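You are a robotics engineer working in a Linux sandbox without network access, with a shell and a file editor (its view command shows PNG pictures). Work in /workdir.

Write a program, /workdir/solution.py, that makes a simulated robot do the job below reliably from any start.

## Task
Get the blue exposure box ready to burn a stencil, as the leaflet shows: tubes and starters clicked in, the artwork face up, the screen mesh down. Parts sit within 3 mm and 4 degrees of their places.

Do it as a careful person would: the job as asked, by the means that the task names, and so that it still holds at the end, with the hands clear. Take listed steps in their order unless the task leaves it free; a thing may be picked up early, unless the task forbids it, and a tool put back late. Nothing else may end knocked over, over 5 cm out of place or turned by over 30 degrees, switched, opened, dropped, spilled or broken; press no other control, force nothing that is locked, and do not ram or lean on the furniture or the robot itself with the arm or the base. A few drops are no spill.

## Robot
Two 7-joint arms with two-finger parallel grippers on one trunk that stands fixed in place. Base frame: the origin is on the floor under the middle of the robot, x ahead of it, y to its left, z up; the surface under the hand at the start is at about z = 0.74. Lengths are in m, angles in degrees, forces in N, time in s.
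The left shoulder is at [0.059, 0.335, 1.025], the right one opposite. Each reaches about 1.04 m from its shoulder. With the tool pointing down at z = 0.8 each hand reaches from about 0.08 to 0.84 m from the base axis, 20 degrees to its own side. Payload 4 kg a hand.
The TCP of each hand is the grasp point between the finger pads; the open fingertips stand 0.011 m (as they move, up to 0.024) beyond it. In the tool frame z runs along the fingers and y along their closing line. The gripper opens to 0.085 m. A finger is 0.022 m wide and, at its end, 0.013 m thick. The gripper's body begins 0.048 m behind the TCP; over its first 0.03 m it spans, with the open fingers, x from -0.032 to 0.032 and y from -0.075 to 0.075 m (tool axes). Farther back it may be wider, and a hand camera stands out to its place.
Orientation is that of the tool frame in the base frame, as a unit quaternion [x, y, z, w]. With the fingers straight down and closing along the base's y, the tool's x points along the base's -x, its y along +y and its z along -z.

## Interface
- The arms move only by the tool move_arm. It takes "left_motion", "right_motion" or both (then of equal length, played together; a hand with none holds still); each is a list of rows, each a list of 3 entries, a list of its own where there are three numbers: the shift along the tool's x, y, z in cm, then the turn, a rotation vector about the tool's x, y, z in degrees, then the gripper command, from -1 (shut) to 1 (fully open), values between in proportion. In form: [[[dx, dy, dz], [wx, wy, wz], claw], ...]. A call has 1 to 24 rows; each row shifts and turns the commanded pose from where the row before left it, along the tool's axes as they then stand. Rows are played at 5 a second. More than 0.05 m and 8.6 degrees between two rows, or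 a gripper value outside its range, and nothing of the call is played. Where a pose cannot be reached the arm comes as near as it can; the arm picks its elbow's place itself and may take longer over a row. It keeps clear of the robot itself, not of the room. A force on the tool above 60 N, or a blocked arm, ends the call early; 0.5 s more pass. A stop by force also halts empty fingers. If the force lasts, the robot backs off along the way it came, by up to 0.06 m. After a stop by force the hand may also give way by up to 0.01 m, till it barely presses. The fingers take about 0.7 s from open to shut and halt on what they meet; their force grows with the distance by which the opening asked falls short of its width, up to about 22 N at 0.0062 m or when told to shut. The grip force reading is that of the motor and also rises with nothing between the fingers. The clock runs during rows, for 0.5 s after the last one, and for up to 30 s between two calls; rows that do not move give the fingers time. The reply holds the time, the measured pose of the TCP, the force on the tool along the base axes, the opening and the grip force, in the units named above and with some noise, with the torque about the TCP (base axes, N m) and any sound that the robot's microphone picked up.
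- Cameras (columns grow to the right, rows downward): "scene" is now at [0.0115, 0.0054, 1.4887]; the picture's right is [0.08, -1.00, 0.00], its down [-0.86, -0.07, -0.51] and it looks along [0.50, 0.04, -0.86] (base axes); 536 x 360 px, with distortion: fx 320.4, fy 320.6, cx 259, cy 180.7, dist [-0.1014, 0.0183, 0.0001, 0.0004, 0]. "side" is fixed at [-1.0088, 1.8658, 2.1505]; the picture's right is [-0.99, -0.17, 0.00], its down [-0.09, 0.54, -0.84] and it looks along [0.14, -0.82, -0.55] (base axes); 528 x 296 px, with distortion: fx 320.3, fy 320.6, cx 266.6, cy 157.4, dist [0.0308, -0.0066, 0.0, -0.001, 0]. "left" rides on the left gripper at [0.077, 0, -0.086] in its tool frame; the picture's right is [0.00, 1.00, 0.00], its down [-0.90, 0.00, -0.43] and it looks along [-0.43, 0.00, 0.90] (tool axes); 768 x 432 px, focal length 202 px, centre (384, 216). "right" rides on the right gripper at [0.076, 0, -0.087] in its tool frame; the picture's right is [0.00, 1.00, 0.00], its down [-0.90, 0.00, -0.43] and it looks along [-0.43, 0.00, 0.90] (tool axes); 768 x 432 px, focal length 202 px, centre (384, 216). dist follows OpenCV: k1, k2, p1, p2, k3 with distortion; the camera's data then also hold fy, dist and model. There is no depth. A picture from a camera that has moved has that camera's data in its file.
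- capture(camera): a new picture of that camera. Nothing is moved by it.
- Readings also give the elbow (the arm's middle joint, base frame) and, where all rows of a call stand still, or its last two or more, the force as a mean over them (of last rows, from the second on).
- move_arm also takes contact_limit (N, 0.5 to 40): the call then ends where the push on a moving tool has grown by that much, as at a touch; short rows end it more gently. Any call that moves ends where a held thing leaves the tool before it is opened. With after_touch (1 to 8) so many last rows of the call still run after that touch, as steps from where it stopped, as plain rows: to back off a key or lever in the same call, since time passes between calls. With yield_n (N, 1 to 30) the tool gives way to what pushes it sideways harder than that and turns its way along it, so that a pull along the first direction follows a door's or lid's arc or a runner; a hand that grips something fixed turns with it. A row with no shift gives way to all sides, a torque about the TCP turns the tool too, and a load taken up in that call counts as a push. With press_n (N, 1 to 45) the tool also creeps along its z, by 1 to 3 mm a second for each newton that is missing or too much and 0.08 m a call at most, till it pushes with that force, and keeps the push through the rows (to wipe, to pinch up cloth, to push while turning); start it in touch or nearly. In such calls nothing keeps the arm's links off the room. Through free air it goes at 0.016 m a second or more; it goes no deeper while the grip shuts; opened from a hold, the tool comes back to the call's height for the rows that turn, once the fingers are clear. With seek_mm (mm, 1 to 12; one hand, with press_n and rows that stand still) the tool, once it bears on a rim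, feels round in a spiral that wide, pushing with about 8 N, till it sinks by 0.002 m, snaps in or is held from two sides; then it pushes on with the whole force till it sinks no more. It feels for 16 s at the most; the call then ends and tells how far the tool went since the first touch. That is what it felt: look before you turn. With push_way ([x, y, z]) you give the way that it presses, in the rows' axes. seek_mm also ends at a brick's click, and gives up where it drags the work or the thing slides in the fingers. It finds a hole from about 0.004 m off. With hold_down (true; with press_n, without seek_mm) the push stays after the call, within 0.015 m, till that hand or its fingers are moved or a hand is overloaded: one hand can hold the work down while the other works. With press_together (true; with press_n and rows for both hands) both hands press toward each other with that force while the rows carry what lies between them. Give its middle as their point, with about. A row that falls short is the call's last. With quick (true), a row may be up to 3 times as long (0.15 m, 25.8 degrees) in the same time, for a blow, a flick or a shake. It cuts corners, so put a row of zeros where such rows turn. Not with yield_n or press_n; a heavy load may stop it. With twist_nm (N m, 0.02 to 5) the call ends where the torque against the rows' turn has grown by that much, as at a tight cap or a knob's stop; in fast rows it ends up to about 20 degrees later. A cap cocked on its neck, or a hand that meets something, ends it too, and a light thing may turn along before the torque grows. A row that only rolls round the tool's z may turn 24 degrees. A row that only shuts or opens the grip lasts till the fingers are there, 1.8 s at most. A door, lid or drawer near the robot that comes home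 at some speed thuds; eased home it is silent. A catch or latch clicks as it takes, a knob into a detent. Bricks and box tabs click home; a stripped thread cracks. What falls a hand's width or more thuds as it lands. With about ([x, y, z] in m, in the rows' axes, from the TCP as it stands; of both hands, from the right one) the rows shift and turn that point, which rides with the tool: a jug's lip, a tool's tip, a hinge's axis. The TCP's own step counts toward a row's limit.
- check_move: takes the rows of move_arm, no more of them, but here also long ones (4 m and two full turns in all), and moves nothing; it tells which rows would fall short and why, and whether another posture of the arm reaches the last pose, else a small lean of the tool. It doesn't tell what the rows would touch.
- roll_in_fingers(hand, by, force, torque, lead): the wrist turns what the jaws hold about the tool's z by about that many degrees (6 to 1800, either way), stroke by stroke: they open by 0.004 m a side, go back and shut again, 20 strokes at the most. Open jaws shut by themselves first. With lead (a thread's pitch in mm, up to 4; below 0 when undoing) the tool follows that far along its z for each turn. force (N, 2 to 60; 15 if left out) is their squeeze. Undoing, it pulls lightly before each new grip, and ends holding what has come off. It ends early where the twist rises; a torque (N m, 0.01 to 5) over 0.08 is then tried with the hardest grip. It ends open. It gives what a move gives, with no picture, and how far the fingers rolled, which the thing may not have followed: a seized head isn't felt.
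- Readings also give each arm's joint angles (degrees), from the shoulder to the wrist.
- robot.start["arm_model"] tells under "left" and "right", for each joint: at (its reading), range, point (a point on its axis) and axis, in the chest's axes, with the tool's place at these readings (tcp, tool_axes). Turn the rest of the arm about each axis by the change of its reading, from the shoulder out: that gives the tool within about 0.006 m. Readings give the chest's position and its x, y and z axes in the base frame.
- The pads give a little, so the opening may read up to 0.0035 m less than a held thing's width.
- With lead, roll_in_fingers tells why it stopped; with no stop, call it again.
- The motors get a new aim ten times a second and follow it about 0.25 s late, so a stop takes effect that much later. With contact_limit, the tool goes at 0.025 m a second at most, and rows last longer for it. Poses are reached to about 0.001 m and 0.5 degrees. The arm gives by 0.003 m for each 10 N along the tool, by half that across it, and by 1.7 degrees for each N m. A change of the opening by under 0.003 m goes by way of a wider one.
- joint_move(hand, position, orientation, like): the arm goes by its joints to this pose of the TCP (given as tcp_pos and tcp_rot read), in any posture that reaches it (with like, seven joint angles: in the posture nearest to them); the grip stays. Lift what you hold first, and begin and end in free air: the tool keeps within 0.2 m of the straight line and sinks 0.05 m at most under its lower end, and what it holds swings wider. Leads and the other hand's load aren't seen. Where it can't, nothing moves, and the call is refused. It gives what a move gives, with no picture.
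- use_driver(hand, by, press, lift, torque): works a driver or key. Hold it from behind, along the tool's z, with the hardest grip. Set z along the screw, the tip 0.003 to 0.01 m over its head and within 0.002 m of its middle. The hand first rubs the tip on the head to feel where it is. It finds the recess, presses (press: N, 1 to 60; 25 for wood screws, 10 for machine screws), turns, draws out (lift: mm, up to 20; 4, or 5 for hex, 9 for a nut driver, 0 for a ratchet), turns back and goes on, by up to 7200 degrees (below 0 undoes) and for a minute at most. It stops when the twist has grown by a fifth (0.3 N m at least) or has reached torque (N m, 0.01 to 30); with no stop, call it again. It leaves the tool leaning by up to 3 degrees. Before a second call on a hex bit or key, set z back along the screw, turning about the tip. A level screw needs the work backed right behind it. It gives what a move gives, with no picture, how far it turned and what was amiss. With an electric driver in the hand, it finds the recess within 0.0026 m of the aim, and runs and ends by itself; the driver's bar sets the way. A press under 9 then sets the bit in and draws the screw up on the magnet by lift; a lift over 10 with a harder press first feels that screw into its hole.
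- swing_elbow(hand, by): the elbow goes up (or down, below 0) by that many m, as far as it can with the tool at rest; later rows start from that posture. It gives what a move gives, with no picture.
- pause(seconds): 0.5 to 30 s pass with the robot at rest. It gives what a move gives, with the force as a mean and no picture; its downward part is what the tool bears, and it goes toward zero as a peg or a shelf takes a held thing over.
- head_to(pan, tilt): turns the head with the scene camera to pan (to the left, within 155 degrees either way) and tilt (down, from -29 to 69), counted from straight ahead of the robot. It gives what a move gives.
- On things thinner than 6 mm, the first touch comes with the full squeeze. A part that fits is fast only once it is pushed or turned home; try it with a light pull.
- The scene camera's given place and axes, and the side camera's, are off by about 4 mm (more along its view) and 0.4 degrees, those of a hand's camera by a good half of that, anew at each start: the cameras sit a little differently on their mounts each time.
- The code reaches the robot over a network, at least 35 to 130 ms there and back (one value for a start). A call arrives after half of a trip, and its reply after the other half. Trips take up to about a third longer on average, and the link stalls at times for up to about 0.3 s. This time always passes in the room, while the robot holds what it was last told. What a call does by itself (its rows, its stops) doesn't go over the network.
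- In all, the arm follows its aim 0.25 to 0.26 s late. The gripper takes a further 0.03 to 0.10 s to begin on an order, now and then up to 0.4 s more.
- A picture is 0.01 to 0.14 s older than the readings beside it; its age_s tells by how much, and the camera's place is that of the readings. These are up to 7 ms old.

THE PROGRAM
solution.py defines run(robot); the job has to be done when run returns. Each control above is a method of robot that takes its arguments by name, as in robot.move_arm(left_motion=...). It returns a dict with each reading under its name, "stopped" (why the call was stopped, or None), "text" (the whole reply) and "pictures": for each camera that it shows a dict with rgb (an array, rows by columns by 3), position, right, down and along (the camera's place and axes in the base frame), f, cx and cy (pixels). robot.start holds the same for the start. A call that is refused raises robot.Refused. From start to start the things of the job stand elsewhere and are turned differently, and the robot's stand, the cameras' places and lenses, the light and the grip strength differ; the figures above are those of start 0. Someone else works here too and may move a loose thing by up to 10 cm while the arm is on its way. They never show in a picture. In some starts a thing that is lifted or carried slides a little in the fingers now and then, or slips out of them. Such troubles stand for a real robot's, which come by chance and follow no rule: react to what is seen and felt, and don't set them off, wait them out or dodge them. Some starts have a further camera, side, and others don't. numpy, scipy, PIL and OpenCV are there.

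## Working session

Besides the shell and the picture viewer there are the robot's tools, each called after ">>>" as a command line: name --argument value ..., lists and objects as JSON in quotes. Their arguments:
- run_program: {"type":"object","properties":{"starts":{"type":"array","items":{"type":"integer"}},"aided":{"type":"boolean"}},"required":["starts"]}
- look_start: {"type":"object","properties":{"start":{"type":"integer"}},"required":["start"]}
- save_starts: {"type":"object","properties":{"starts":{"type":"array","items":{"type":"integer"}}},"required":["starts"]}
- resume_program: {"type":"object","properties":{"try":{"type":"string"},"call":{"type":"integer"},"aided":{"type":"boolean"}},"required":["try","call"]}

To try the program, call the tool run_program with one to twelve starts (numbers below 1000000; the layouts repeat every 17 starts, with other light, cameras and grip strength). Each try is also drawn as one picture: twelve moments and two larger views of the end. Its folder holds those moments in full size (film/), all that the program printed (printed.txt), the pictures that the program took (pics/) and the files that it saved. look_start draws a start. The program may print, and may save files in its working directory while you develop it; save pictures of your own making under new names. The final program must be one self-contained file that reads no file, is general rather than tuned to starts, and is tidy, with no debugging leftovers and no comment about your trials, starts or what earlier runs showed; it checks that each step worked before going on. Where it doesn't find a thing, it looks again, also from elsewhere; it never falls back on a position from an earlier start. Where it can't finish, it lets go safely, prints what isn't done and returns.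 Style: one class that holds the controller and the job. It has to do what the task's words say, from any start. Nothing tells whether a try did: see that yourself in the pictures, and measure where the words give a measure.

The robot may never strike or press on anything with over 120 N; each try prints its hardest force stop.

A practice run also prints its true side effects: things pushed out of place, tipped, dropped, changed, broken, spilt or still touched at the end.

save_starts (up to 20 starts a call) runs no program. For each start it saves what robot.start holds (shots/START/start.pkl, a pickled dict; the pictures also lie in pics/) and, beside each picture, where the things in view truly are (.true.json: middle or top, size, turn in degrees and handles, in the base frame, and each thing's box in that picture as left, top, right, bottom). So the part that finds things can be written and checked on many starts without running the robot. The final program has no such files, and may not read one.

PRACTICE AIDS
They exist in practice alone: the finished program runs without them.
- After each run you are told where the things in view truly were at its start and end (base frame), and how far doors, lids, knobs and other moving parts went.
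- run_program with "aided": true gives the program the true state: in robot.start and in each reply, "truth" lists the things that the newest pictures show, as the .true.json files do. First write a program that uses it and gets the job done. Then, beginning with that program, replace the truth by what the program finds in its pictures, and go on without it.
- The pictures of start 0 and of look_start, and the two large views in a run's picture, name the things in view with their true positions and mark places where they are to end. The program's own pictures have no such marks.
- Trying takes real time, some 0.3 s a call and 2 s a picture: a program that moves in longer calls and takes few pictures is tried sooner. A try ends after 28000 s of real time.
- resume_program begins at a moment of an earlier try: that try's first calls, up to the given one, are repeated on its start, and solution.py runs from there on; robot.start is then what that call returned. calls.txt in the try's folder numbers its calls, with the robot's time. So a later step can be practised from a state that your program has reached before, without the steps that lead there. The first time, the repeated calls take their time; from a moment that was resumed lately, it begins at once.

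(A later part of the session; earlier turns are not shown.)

View /workdir/v/a.png

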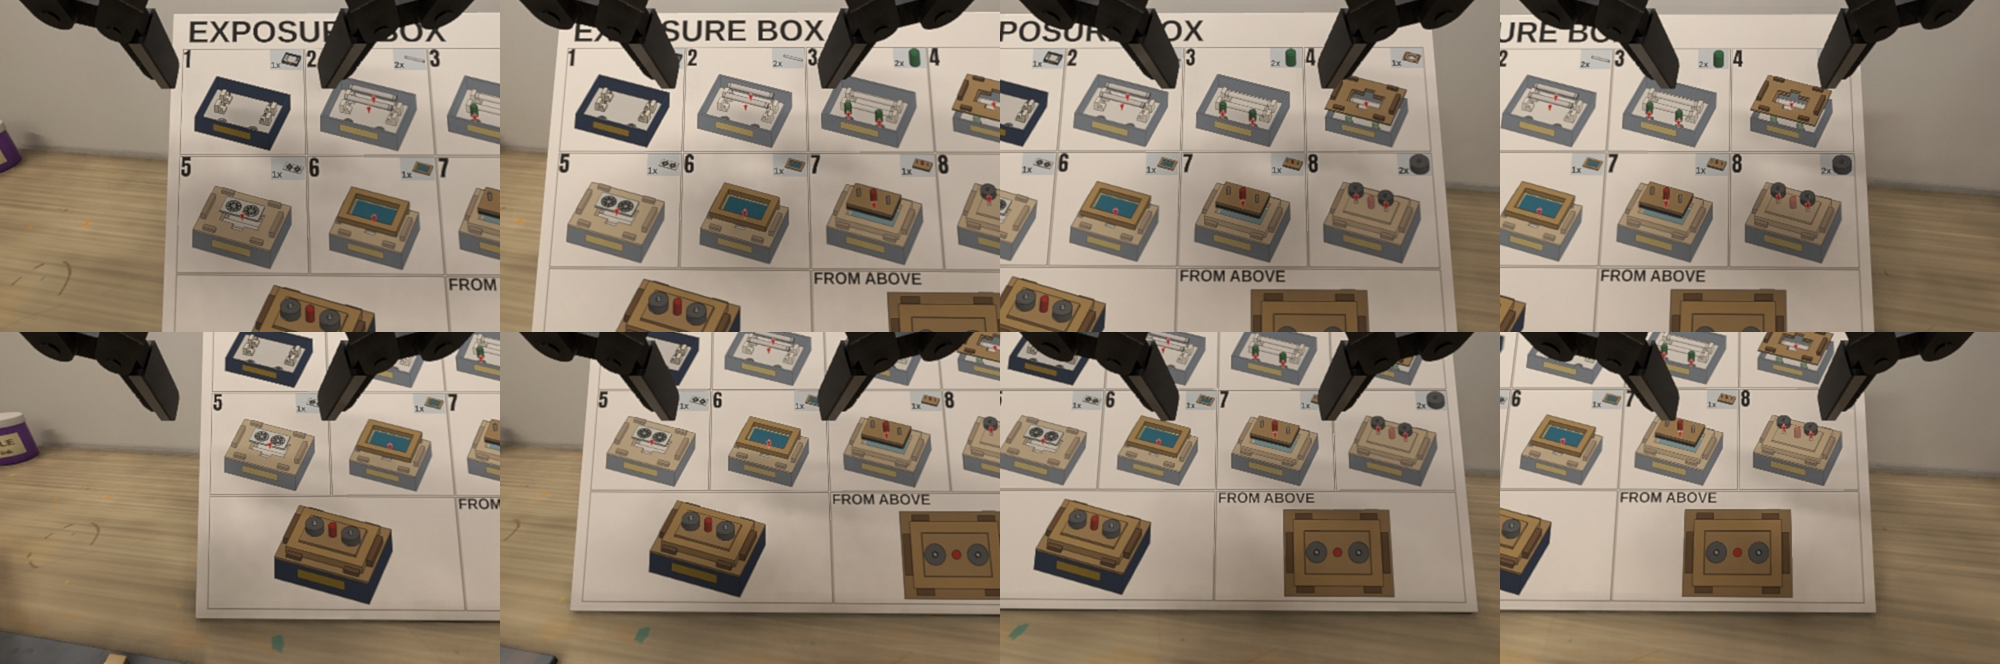

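```bash
cd /workdir; cat > geo.py <<'EOF'
import numpy as np, cv2, pickle, glob, os
from scipy.spatial.transform import Rotation as Rot
from scipy.optimize import least_squares
np.set_printoptions(precision=4, suppress=True, linewidth=160)
def load(f):
    d=pickle.load(open(f,'rb')); p=d['pic']
    p['R']=np.array([p['right'],p['down'],p['along']]); u,_,vt=np.linalg.svd(p['R']); p['R']=u@vt
    p['t']=np.array(p['position']); p['name']=os.path.basename(f)[:-4]; p['read']=d['read']; p['truth']=d['truth']
    return p
def corr(p,x):
    q=dict(p); q['R']=Rot.from_rotvec(x[:3]).as_matrix()@p['R']; q['t']=p['t']+p['R'].T@x[3:6]
    if len(x)>6: q['f']=p['f']*(1+x[6])
    return q
def proj(p,X):
    c=(np.asarray(X)-p['t'])@p['R'].T
    return np.stack([c[...,0]/c[...,2]*p['f']+p['cx'],c[...,1]/c[...,2]*p['f']+p['cy']],-1)
def ray(p,uv):
    uv=np.asarray(uv,float)
    d=np.stack([(uv[...,0]-p['cx'])/p['f'],(uv[...,1]-p['cy'])/p['f'],np.ones(uv.shape[:-1])],-1)@p['R']
    return d/np.linalg.norm(d,axis=-1,keepdims=True)
def frame(c,yaw):
    R=Rot.from_euler('z',yaw,degrees=True).as_matrix(); return np.array(c,float),R
def ortho(p,F,z,xr,yr,s=0.00025):
    xs=np.arange(xr[0],xr[1],s); ys=np.arange(yr[1],yr[0],-s)
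    X,Y=np.meshgrid(xs,ys); P=np.stack([X,Y,np.full_like(X,z)],-1)@F[1].T+F[0]
    uv=proj(p,P).astype(np.float32)
    return cv2.remap(p['rgb'][:,:,::-1].copy(),uv[...,0],uv[...,1],cv2.INTER_CUBIC)
def ticks(im,xr,yr,s=0.00025,step=0.01):
    im=im.copy()
    for x in np.arange(np.ceil(xr[0]/step)*step,xr[1],step):
        u=int(round((x-xr[0])/s)); cv2.line(im,(u,0),(u,8),(0,255,255),1); cv2.putText(im,'%d'%round(x*1000),(u-10,20),0,0.35,(0,255,255),1)
        for y in np.arange(np.ceil(yr[0]/step)*step,yr[1],step):
            v=int(round((yr[1]-y)/s)); cv2.circle(im,(u,v),1,(0,0,255),-1)
    for y in np.arange(np.ceil(yr[0]/step)*step,yr[1],step):
        v=int(round((yr[1]-y)/s)); cv2.line(im,(0,v),(8,v),(0,255,255),1); cv2.putText(im,'%d'%round(y*1000),(10,v+4),0,0.35,(0,255,255),1)
    return im
EOF
cat > ba.py <<'EOF'
from geo import *
import sys
def handeye(ps):
    sift=cv2.SIFT_create(contrastThreshold=0.01)
    K=[]
    for p in ps:
        g=cv2.cvtColor(p['rgb'],cv2.COLOR_RGB2GRAY)
        m=(cv2.erode((cv2.GaussianBlur(g,(0,0),3)>30).astype(np.uint8),np.ones((9,9))))
        m[240:]=0
        K.append(sift.detectAndCompute(g,m))
    M=[]
    bf=cv2.BFMatcher()
    for i in range(len(ps)):
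        for j in range(i):
            b=np.linalg.norm(ps[i]['t']-ps[j]['t'])
            if b>0.25 or b<0.02: continue
            mm=[a for a,c in bf.knnMatch(K[i][1],K[j][1],k=2) if a.distance<0.7*c.distance]
            if len(mm)<4: continue
            a=np.array([K[i][0][m.queryIdx].pt for m in mm]); c=np.array([K[j][0][m.trainIdx].pt for m in mm])
            M.append([i,j,a,c])
    def res(x,M):
        qs=[corr(p,x) for p in ps]; out=[]
        for i,j,a,c in M:
            A=dict(qs[i]);C=dict(qs[j])
            d1=ray(A,a+x[7]);d2=ray(C,c+x[7]);b=C['t']-A['t']
            n1=np.cross(b,d1);n2=np.cross(b,d2)
            e=np.sum(n1*d2,1)/np.sqrt(np.sum(n1*n1,1)+np.sum(n2*n2,1))*202
            out.append(e)
        return out
    x=np.zeros(8)
    for th in (5,2,1):
        r=res(x,M); M2=[[i,j,a[abs(e)<th],c[abs(e)<th]] for (i,j,a,c),e in zip(M,r)]
        s=least_squares(lambda x:np.concatenate(res(x,M2)+[x[6:7]*1e5,x[7:]*1e3]),x,loss='soft_l1',f_scale=0.3,x_scale=[.003]*3+[.002]*3+[.003,.5]); x=s.x
        cov=np.linalg.inv(s.jac.T@s.jac)*np.mean(s.fun**2)
        print(len(s.fun),np.std(s.fun),np.degrees(x[:3]),x[3:6]*1000,x[6:],'sd',np.sqrt(np.diag(cov))[:6]*[57,57,57,1e3,1e3,1e3])
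    return x
if __name__=='__main__':
    d='runs/004_start0/'
    out={}
    for h,names in (('left',['box_','boxlow','wt','deck','art']),('right',['screen','tube','starter','rbox'])):
        ps=[load(f) for n in names for f in sorted(glob.glob(d+n+'*.pkl'))]
        out[h]=handeye(ps)[:6]
    pickle.dump(out,open('he0.pkl','wb'))
EOF
python3 ba.py
```

```text
923 1.756154377304362 [ 0.086   0.1294 -0.2115] [-0.3867  3.3599 -2.1593] [ 0. -0.] sd [0.2353 0.0948 0.1977 0.2623 1.3478 3.538 ]
747 0.6938699727330813 [ 0.0006  0.0787 -0.0828] [-0.5224  3.6026 -0.5866] [ 0. -0.] sd [0.1212 0.0353 0.0752 0.0984 0.5512 1.1953]
633 0.4156362103835767 [ 0.0119  0.0503 -0.0253] [-0.5739  3.5419 -0.2528] [ 0. -0.] sd [0.0708 0.0202 0.0432 0.0578 0.3196 0.6679]
249 1.5268791065406213 [-0.2521 -0.01    0.1136] [ -2.1179   7.8749 -19.4108] [-0. -0.] sd [  0.3785   0.1798   0.1627   0.5598  48.4113 101.4412]
232 0.5322192264344797 [-0.0317 -0.1105  0.0956] [ -2.5309   9.7528 -24.991 ] [-0. -0.] sd [ 0.1514  0.0403  0.0471  0.1121 15.148  31.769 ]
213 0.2846138885442472 [ 0.0809 -0.1288  0.1036] [ -2.569    3.471  -12.5943] [ 0. -0.] sd [ 0.0522  0.0206  0.0238  0.0586  7.8862 16.5272]
```

```bash
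cd /workdir; cat > o1.py <<'EOF'
from geo import *
he=pickle.load(open('he0.pkl','rb'))
d='runs/004_start0/'
ps=[corr(load(f),he['left']) for f in sorted(glob.glob(d+'box*.pkl'))]
print([p['name'] for p in ps])
ims=[]
for p in ps:
    im=p['rgb'][::-1,::-1,::-1]
    ims.append(im[130:432,150:620])
ims.append(ims[0]*0);ims.append(ims[0]*0)
cv2.imwrite('v/a.png',np.vstack([np.hstack(ims[i*4:i*4+4]) for i in range(3)]))
EOF
python3 o1.py
```

```text
['box_0_0', 'box_135_0', 'box_180_0', 'box_225_0', 'box_270_0', 'box_45_0', 'box_90_0', 'boxlow_0_-20', 'boxlow_180_-20', 'boxlow_90_-20']
```

View /workdir/v/a.png

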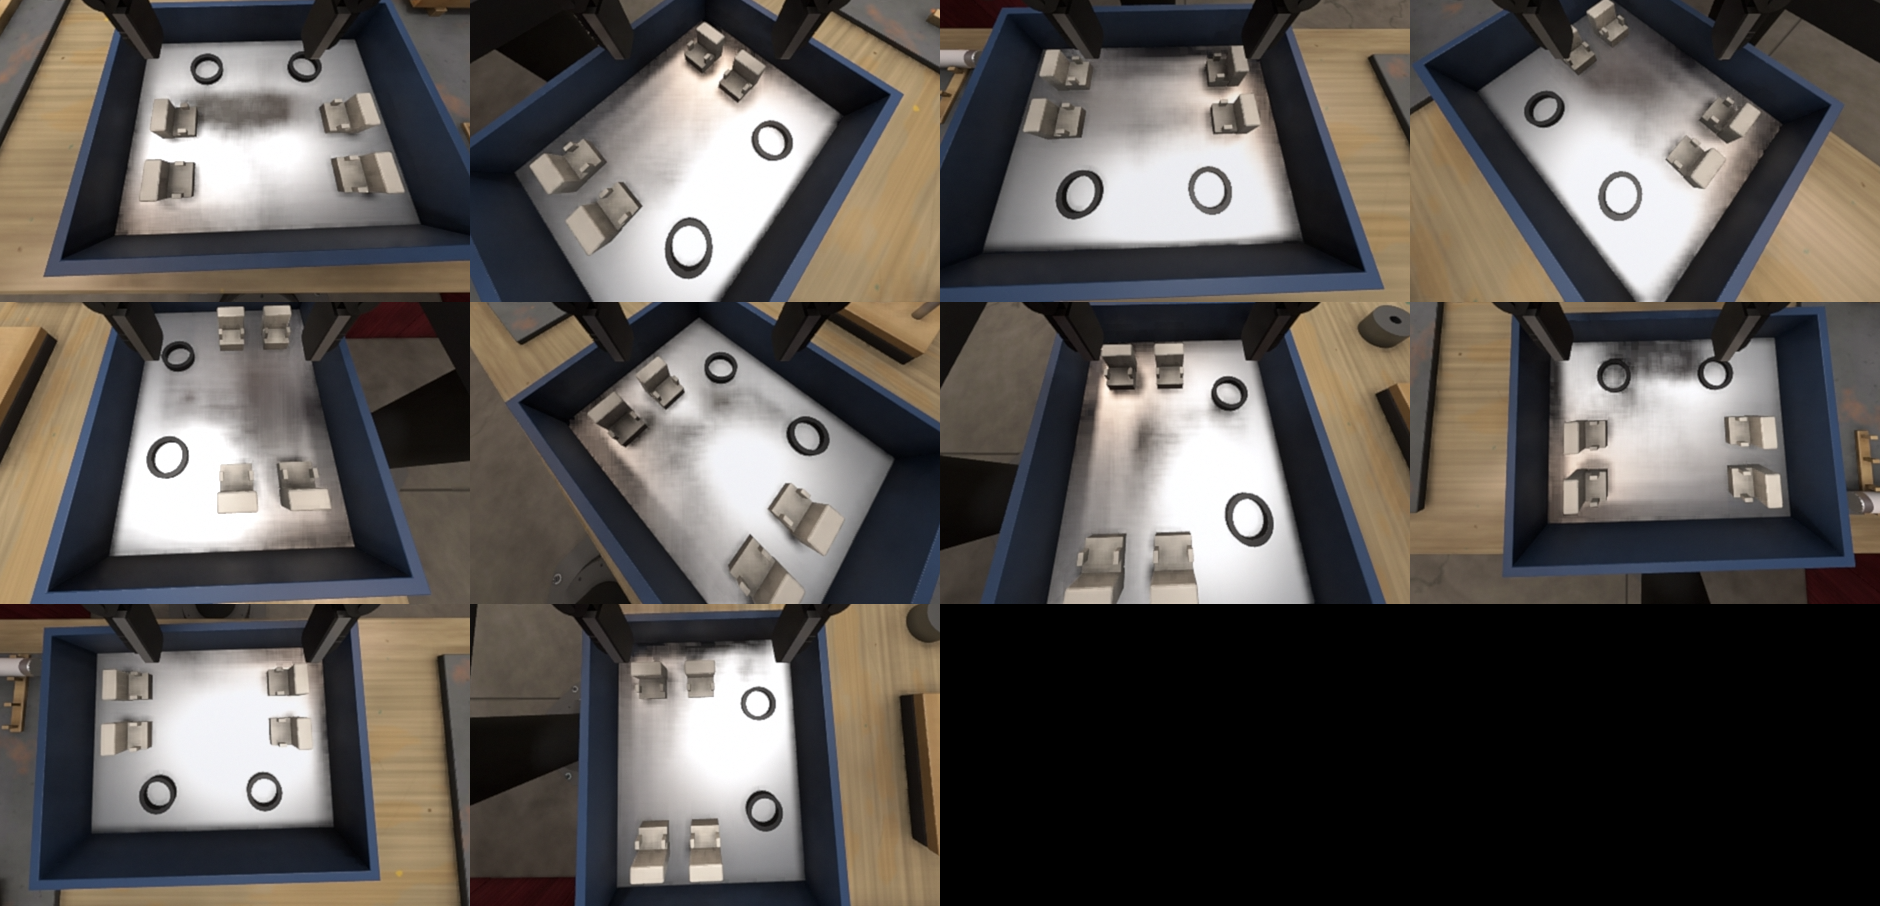

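```bash
cd /workdir; cat > o1.py <<'EOF'
from geo import *
he=pickle.load(open('he0.pkl','rb'))
d='runs/004_start0/'
ps=[corr(load(f),he['left']) for f in sorted(glob.glob(d+'box*.pkl'))]
F=frame([0.469,0.058,0.74],92)
xr=(-0.12,0.12);yr=(-0.095,0.095);s=0.00027
ims=[]
for z in (0.006,0.016,0.036,0.062):
    o=np.median([ortho(p,F,z,xr,yr,s) for p in ps],0).astype(np.uint8)
    o=ticks(o,xr,yr,s); cv2.putText(o,str(z),(400,60),0,1,(0,0,255),2)
    ims.append(o)
cv2.imwrite('v/a.png',np.vstack([np.hstack(ims[i*2:i*2+2]) for i in range(2)]))
EOF
python3 o1.py
```

```text
(no output)
```

View /workdir/v/a.png

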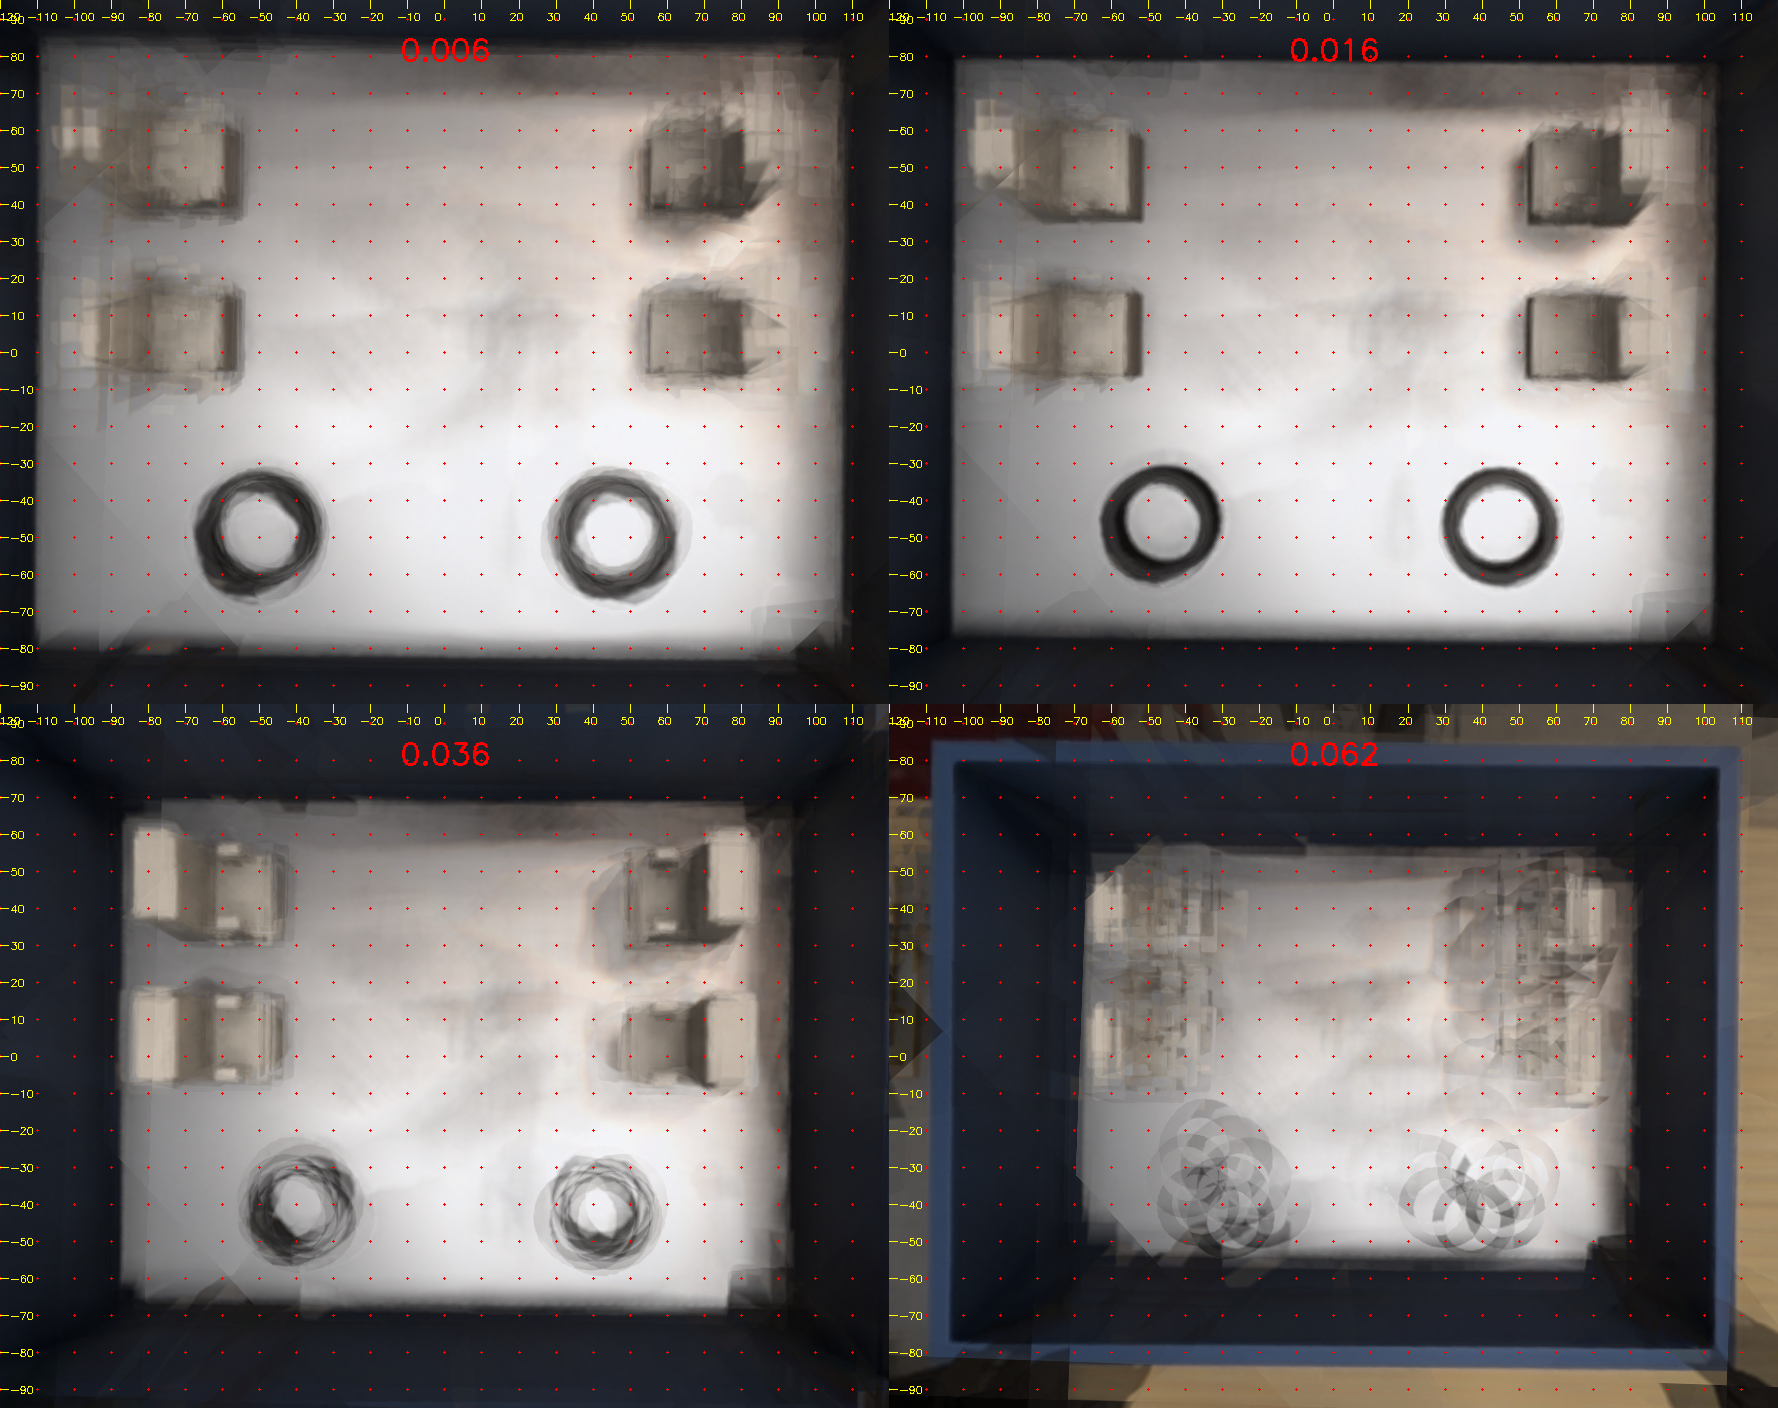

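```bash
cd /workdir; cat > o1.py <<'EOF'
from geo import *
he=pickle.load(open('he0.pkl','rb'))
d='runs/004_start0/'
ps=[corr(load(f),he['left']) for f in sorted(glob.glob(d+'deck*.pkl'))]
F=frame([0.65,0.48,0.758],-120)
xr=(-0.12,0.12);yr=(-0.095,0.095);s=0.00027
ims=[]
for z in (0.010,0.016,0.031):
    o=np.median([ortho(p,F,z,xr,yr,s) for p in ps],0).astype(np.uint8)
    o=ticks(o,xr,yr,s); cv2.putText(o,str(z),(400,60),0,1,(0,0,255),2)
    ims.append(o)
ims.append(cv2.resize(ps[-1]['rgb'][::-1,::-1,::-1][115:432,184:584],ims[0].shape[1::-1],interpolation=cv2.INTER_CUBIC))
cv2.imwrite('v/a.png',np.vstack([np.hstack(ims[i*2:i*2+2]) for i in range(2)]))
EOF
python3 o1.py
```

```text
(no output)
```

View /workdir/v/a.png

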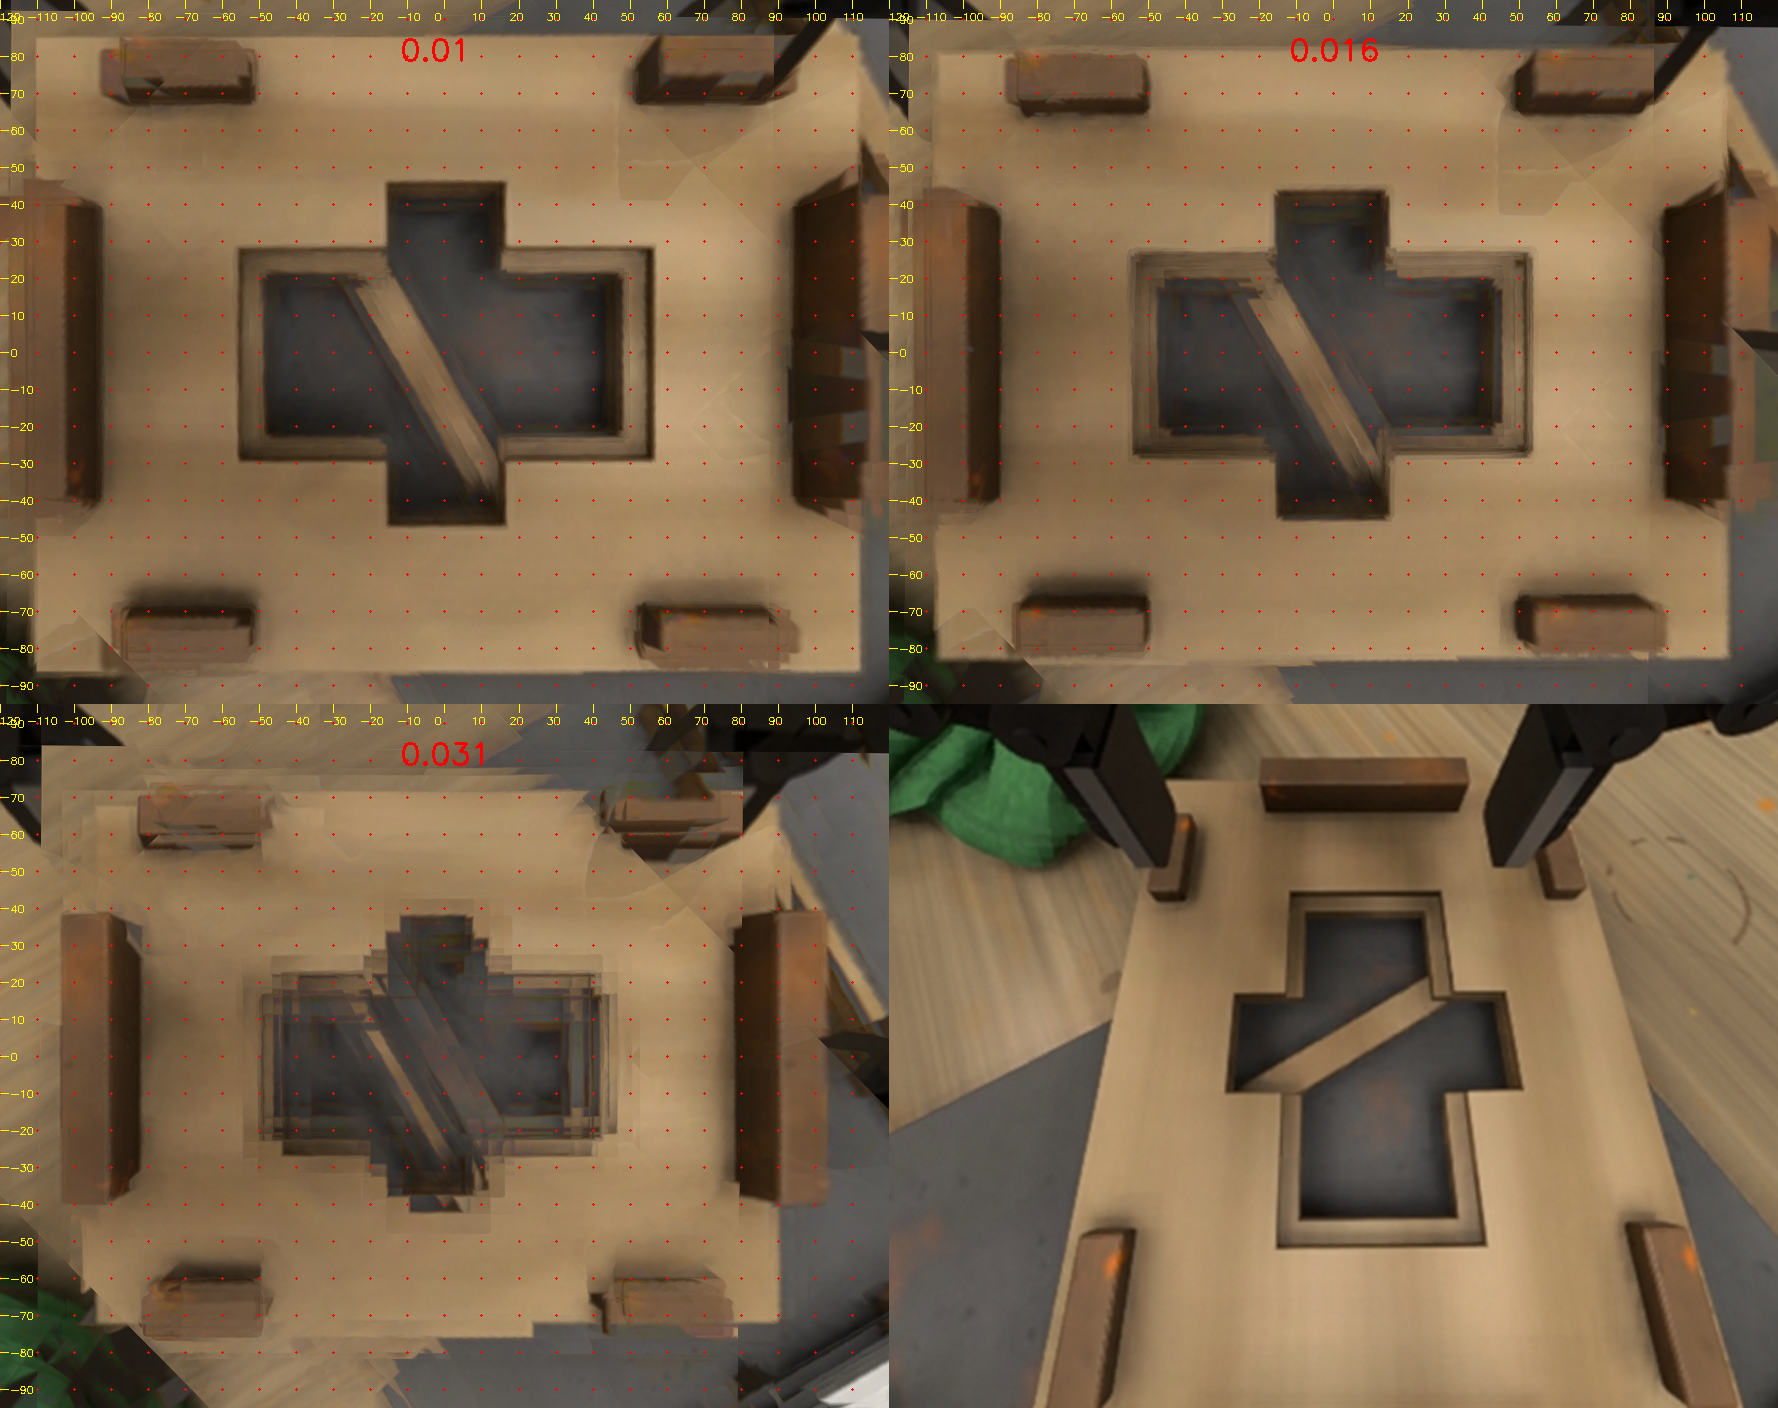

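```bash
cd /workdir; cat > o1.py <<'EOF'
from geo import *
he=pickle.load(open('he0.pkl','rb')); he['right']=np.array([0,-0.002,0.002,-0.0025,-0.0022,-0.001])
d='runs/004_start0/'
ps=[corr(load(f),he['right']) for f in sorted(glob.glob(d+'screen*.pkl'))]
F=frame([0.656,-0.209,0.758],-91)
xr=(-0.1,0.1);yr=(-0.075,0.075);s=0.0003
ims=[]
for z in (0.002,0.02):
    o=np.median([ortho(p,F,z,xr,yr,s) for p in ps],0).astype(np.uint8)
    o=ticks(o,xr,yr,s); cv2.putText(o,str(z),(400,60),0,1,(0,0,255),2)
    ims.append(o)
H,W=ims[0].shape[:2]
def crop(n,c,w=130):
    p=load(d+n+'.pkl'); u,v=proj(p,np.array(c)); h=w*H/W
    M=np.array([[-w/W,0,u+w/2],[0,-h/H,v+h/2]])
    return cv2.warpAffine(p['rgb'][:,:,::-1].copy(),M,(W,H),flags=cv2.INTER_CUBIC|cv2.WARP_INVERSE_MAP)
ims+=[crop('tube_0_0',[0.406,-0.166,0.76],330),crop('starter_0_0',[0.47,-0.4,0.76],200),crop('wt_0_0',[0.693,0.186,0.76],160),crop('pad_180_0',[0.613,0.085,0.767],260)]
cv2.imwrite('v/a.png',np.vstack([np.hstack(ims[i*3:i*3+3]) for i in range(2)]))
EOF
python3 o1.py
```

```text
(no output)
```

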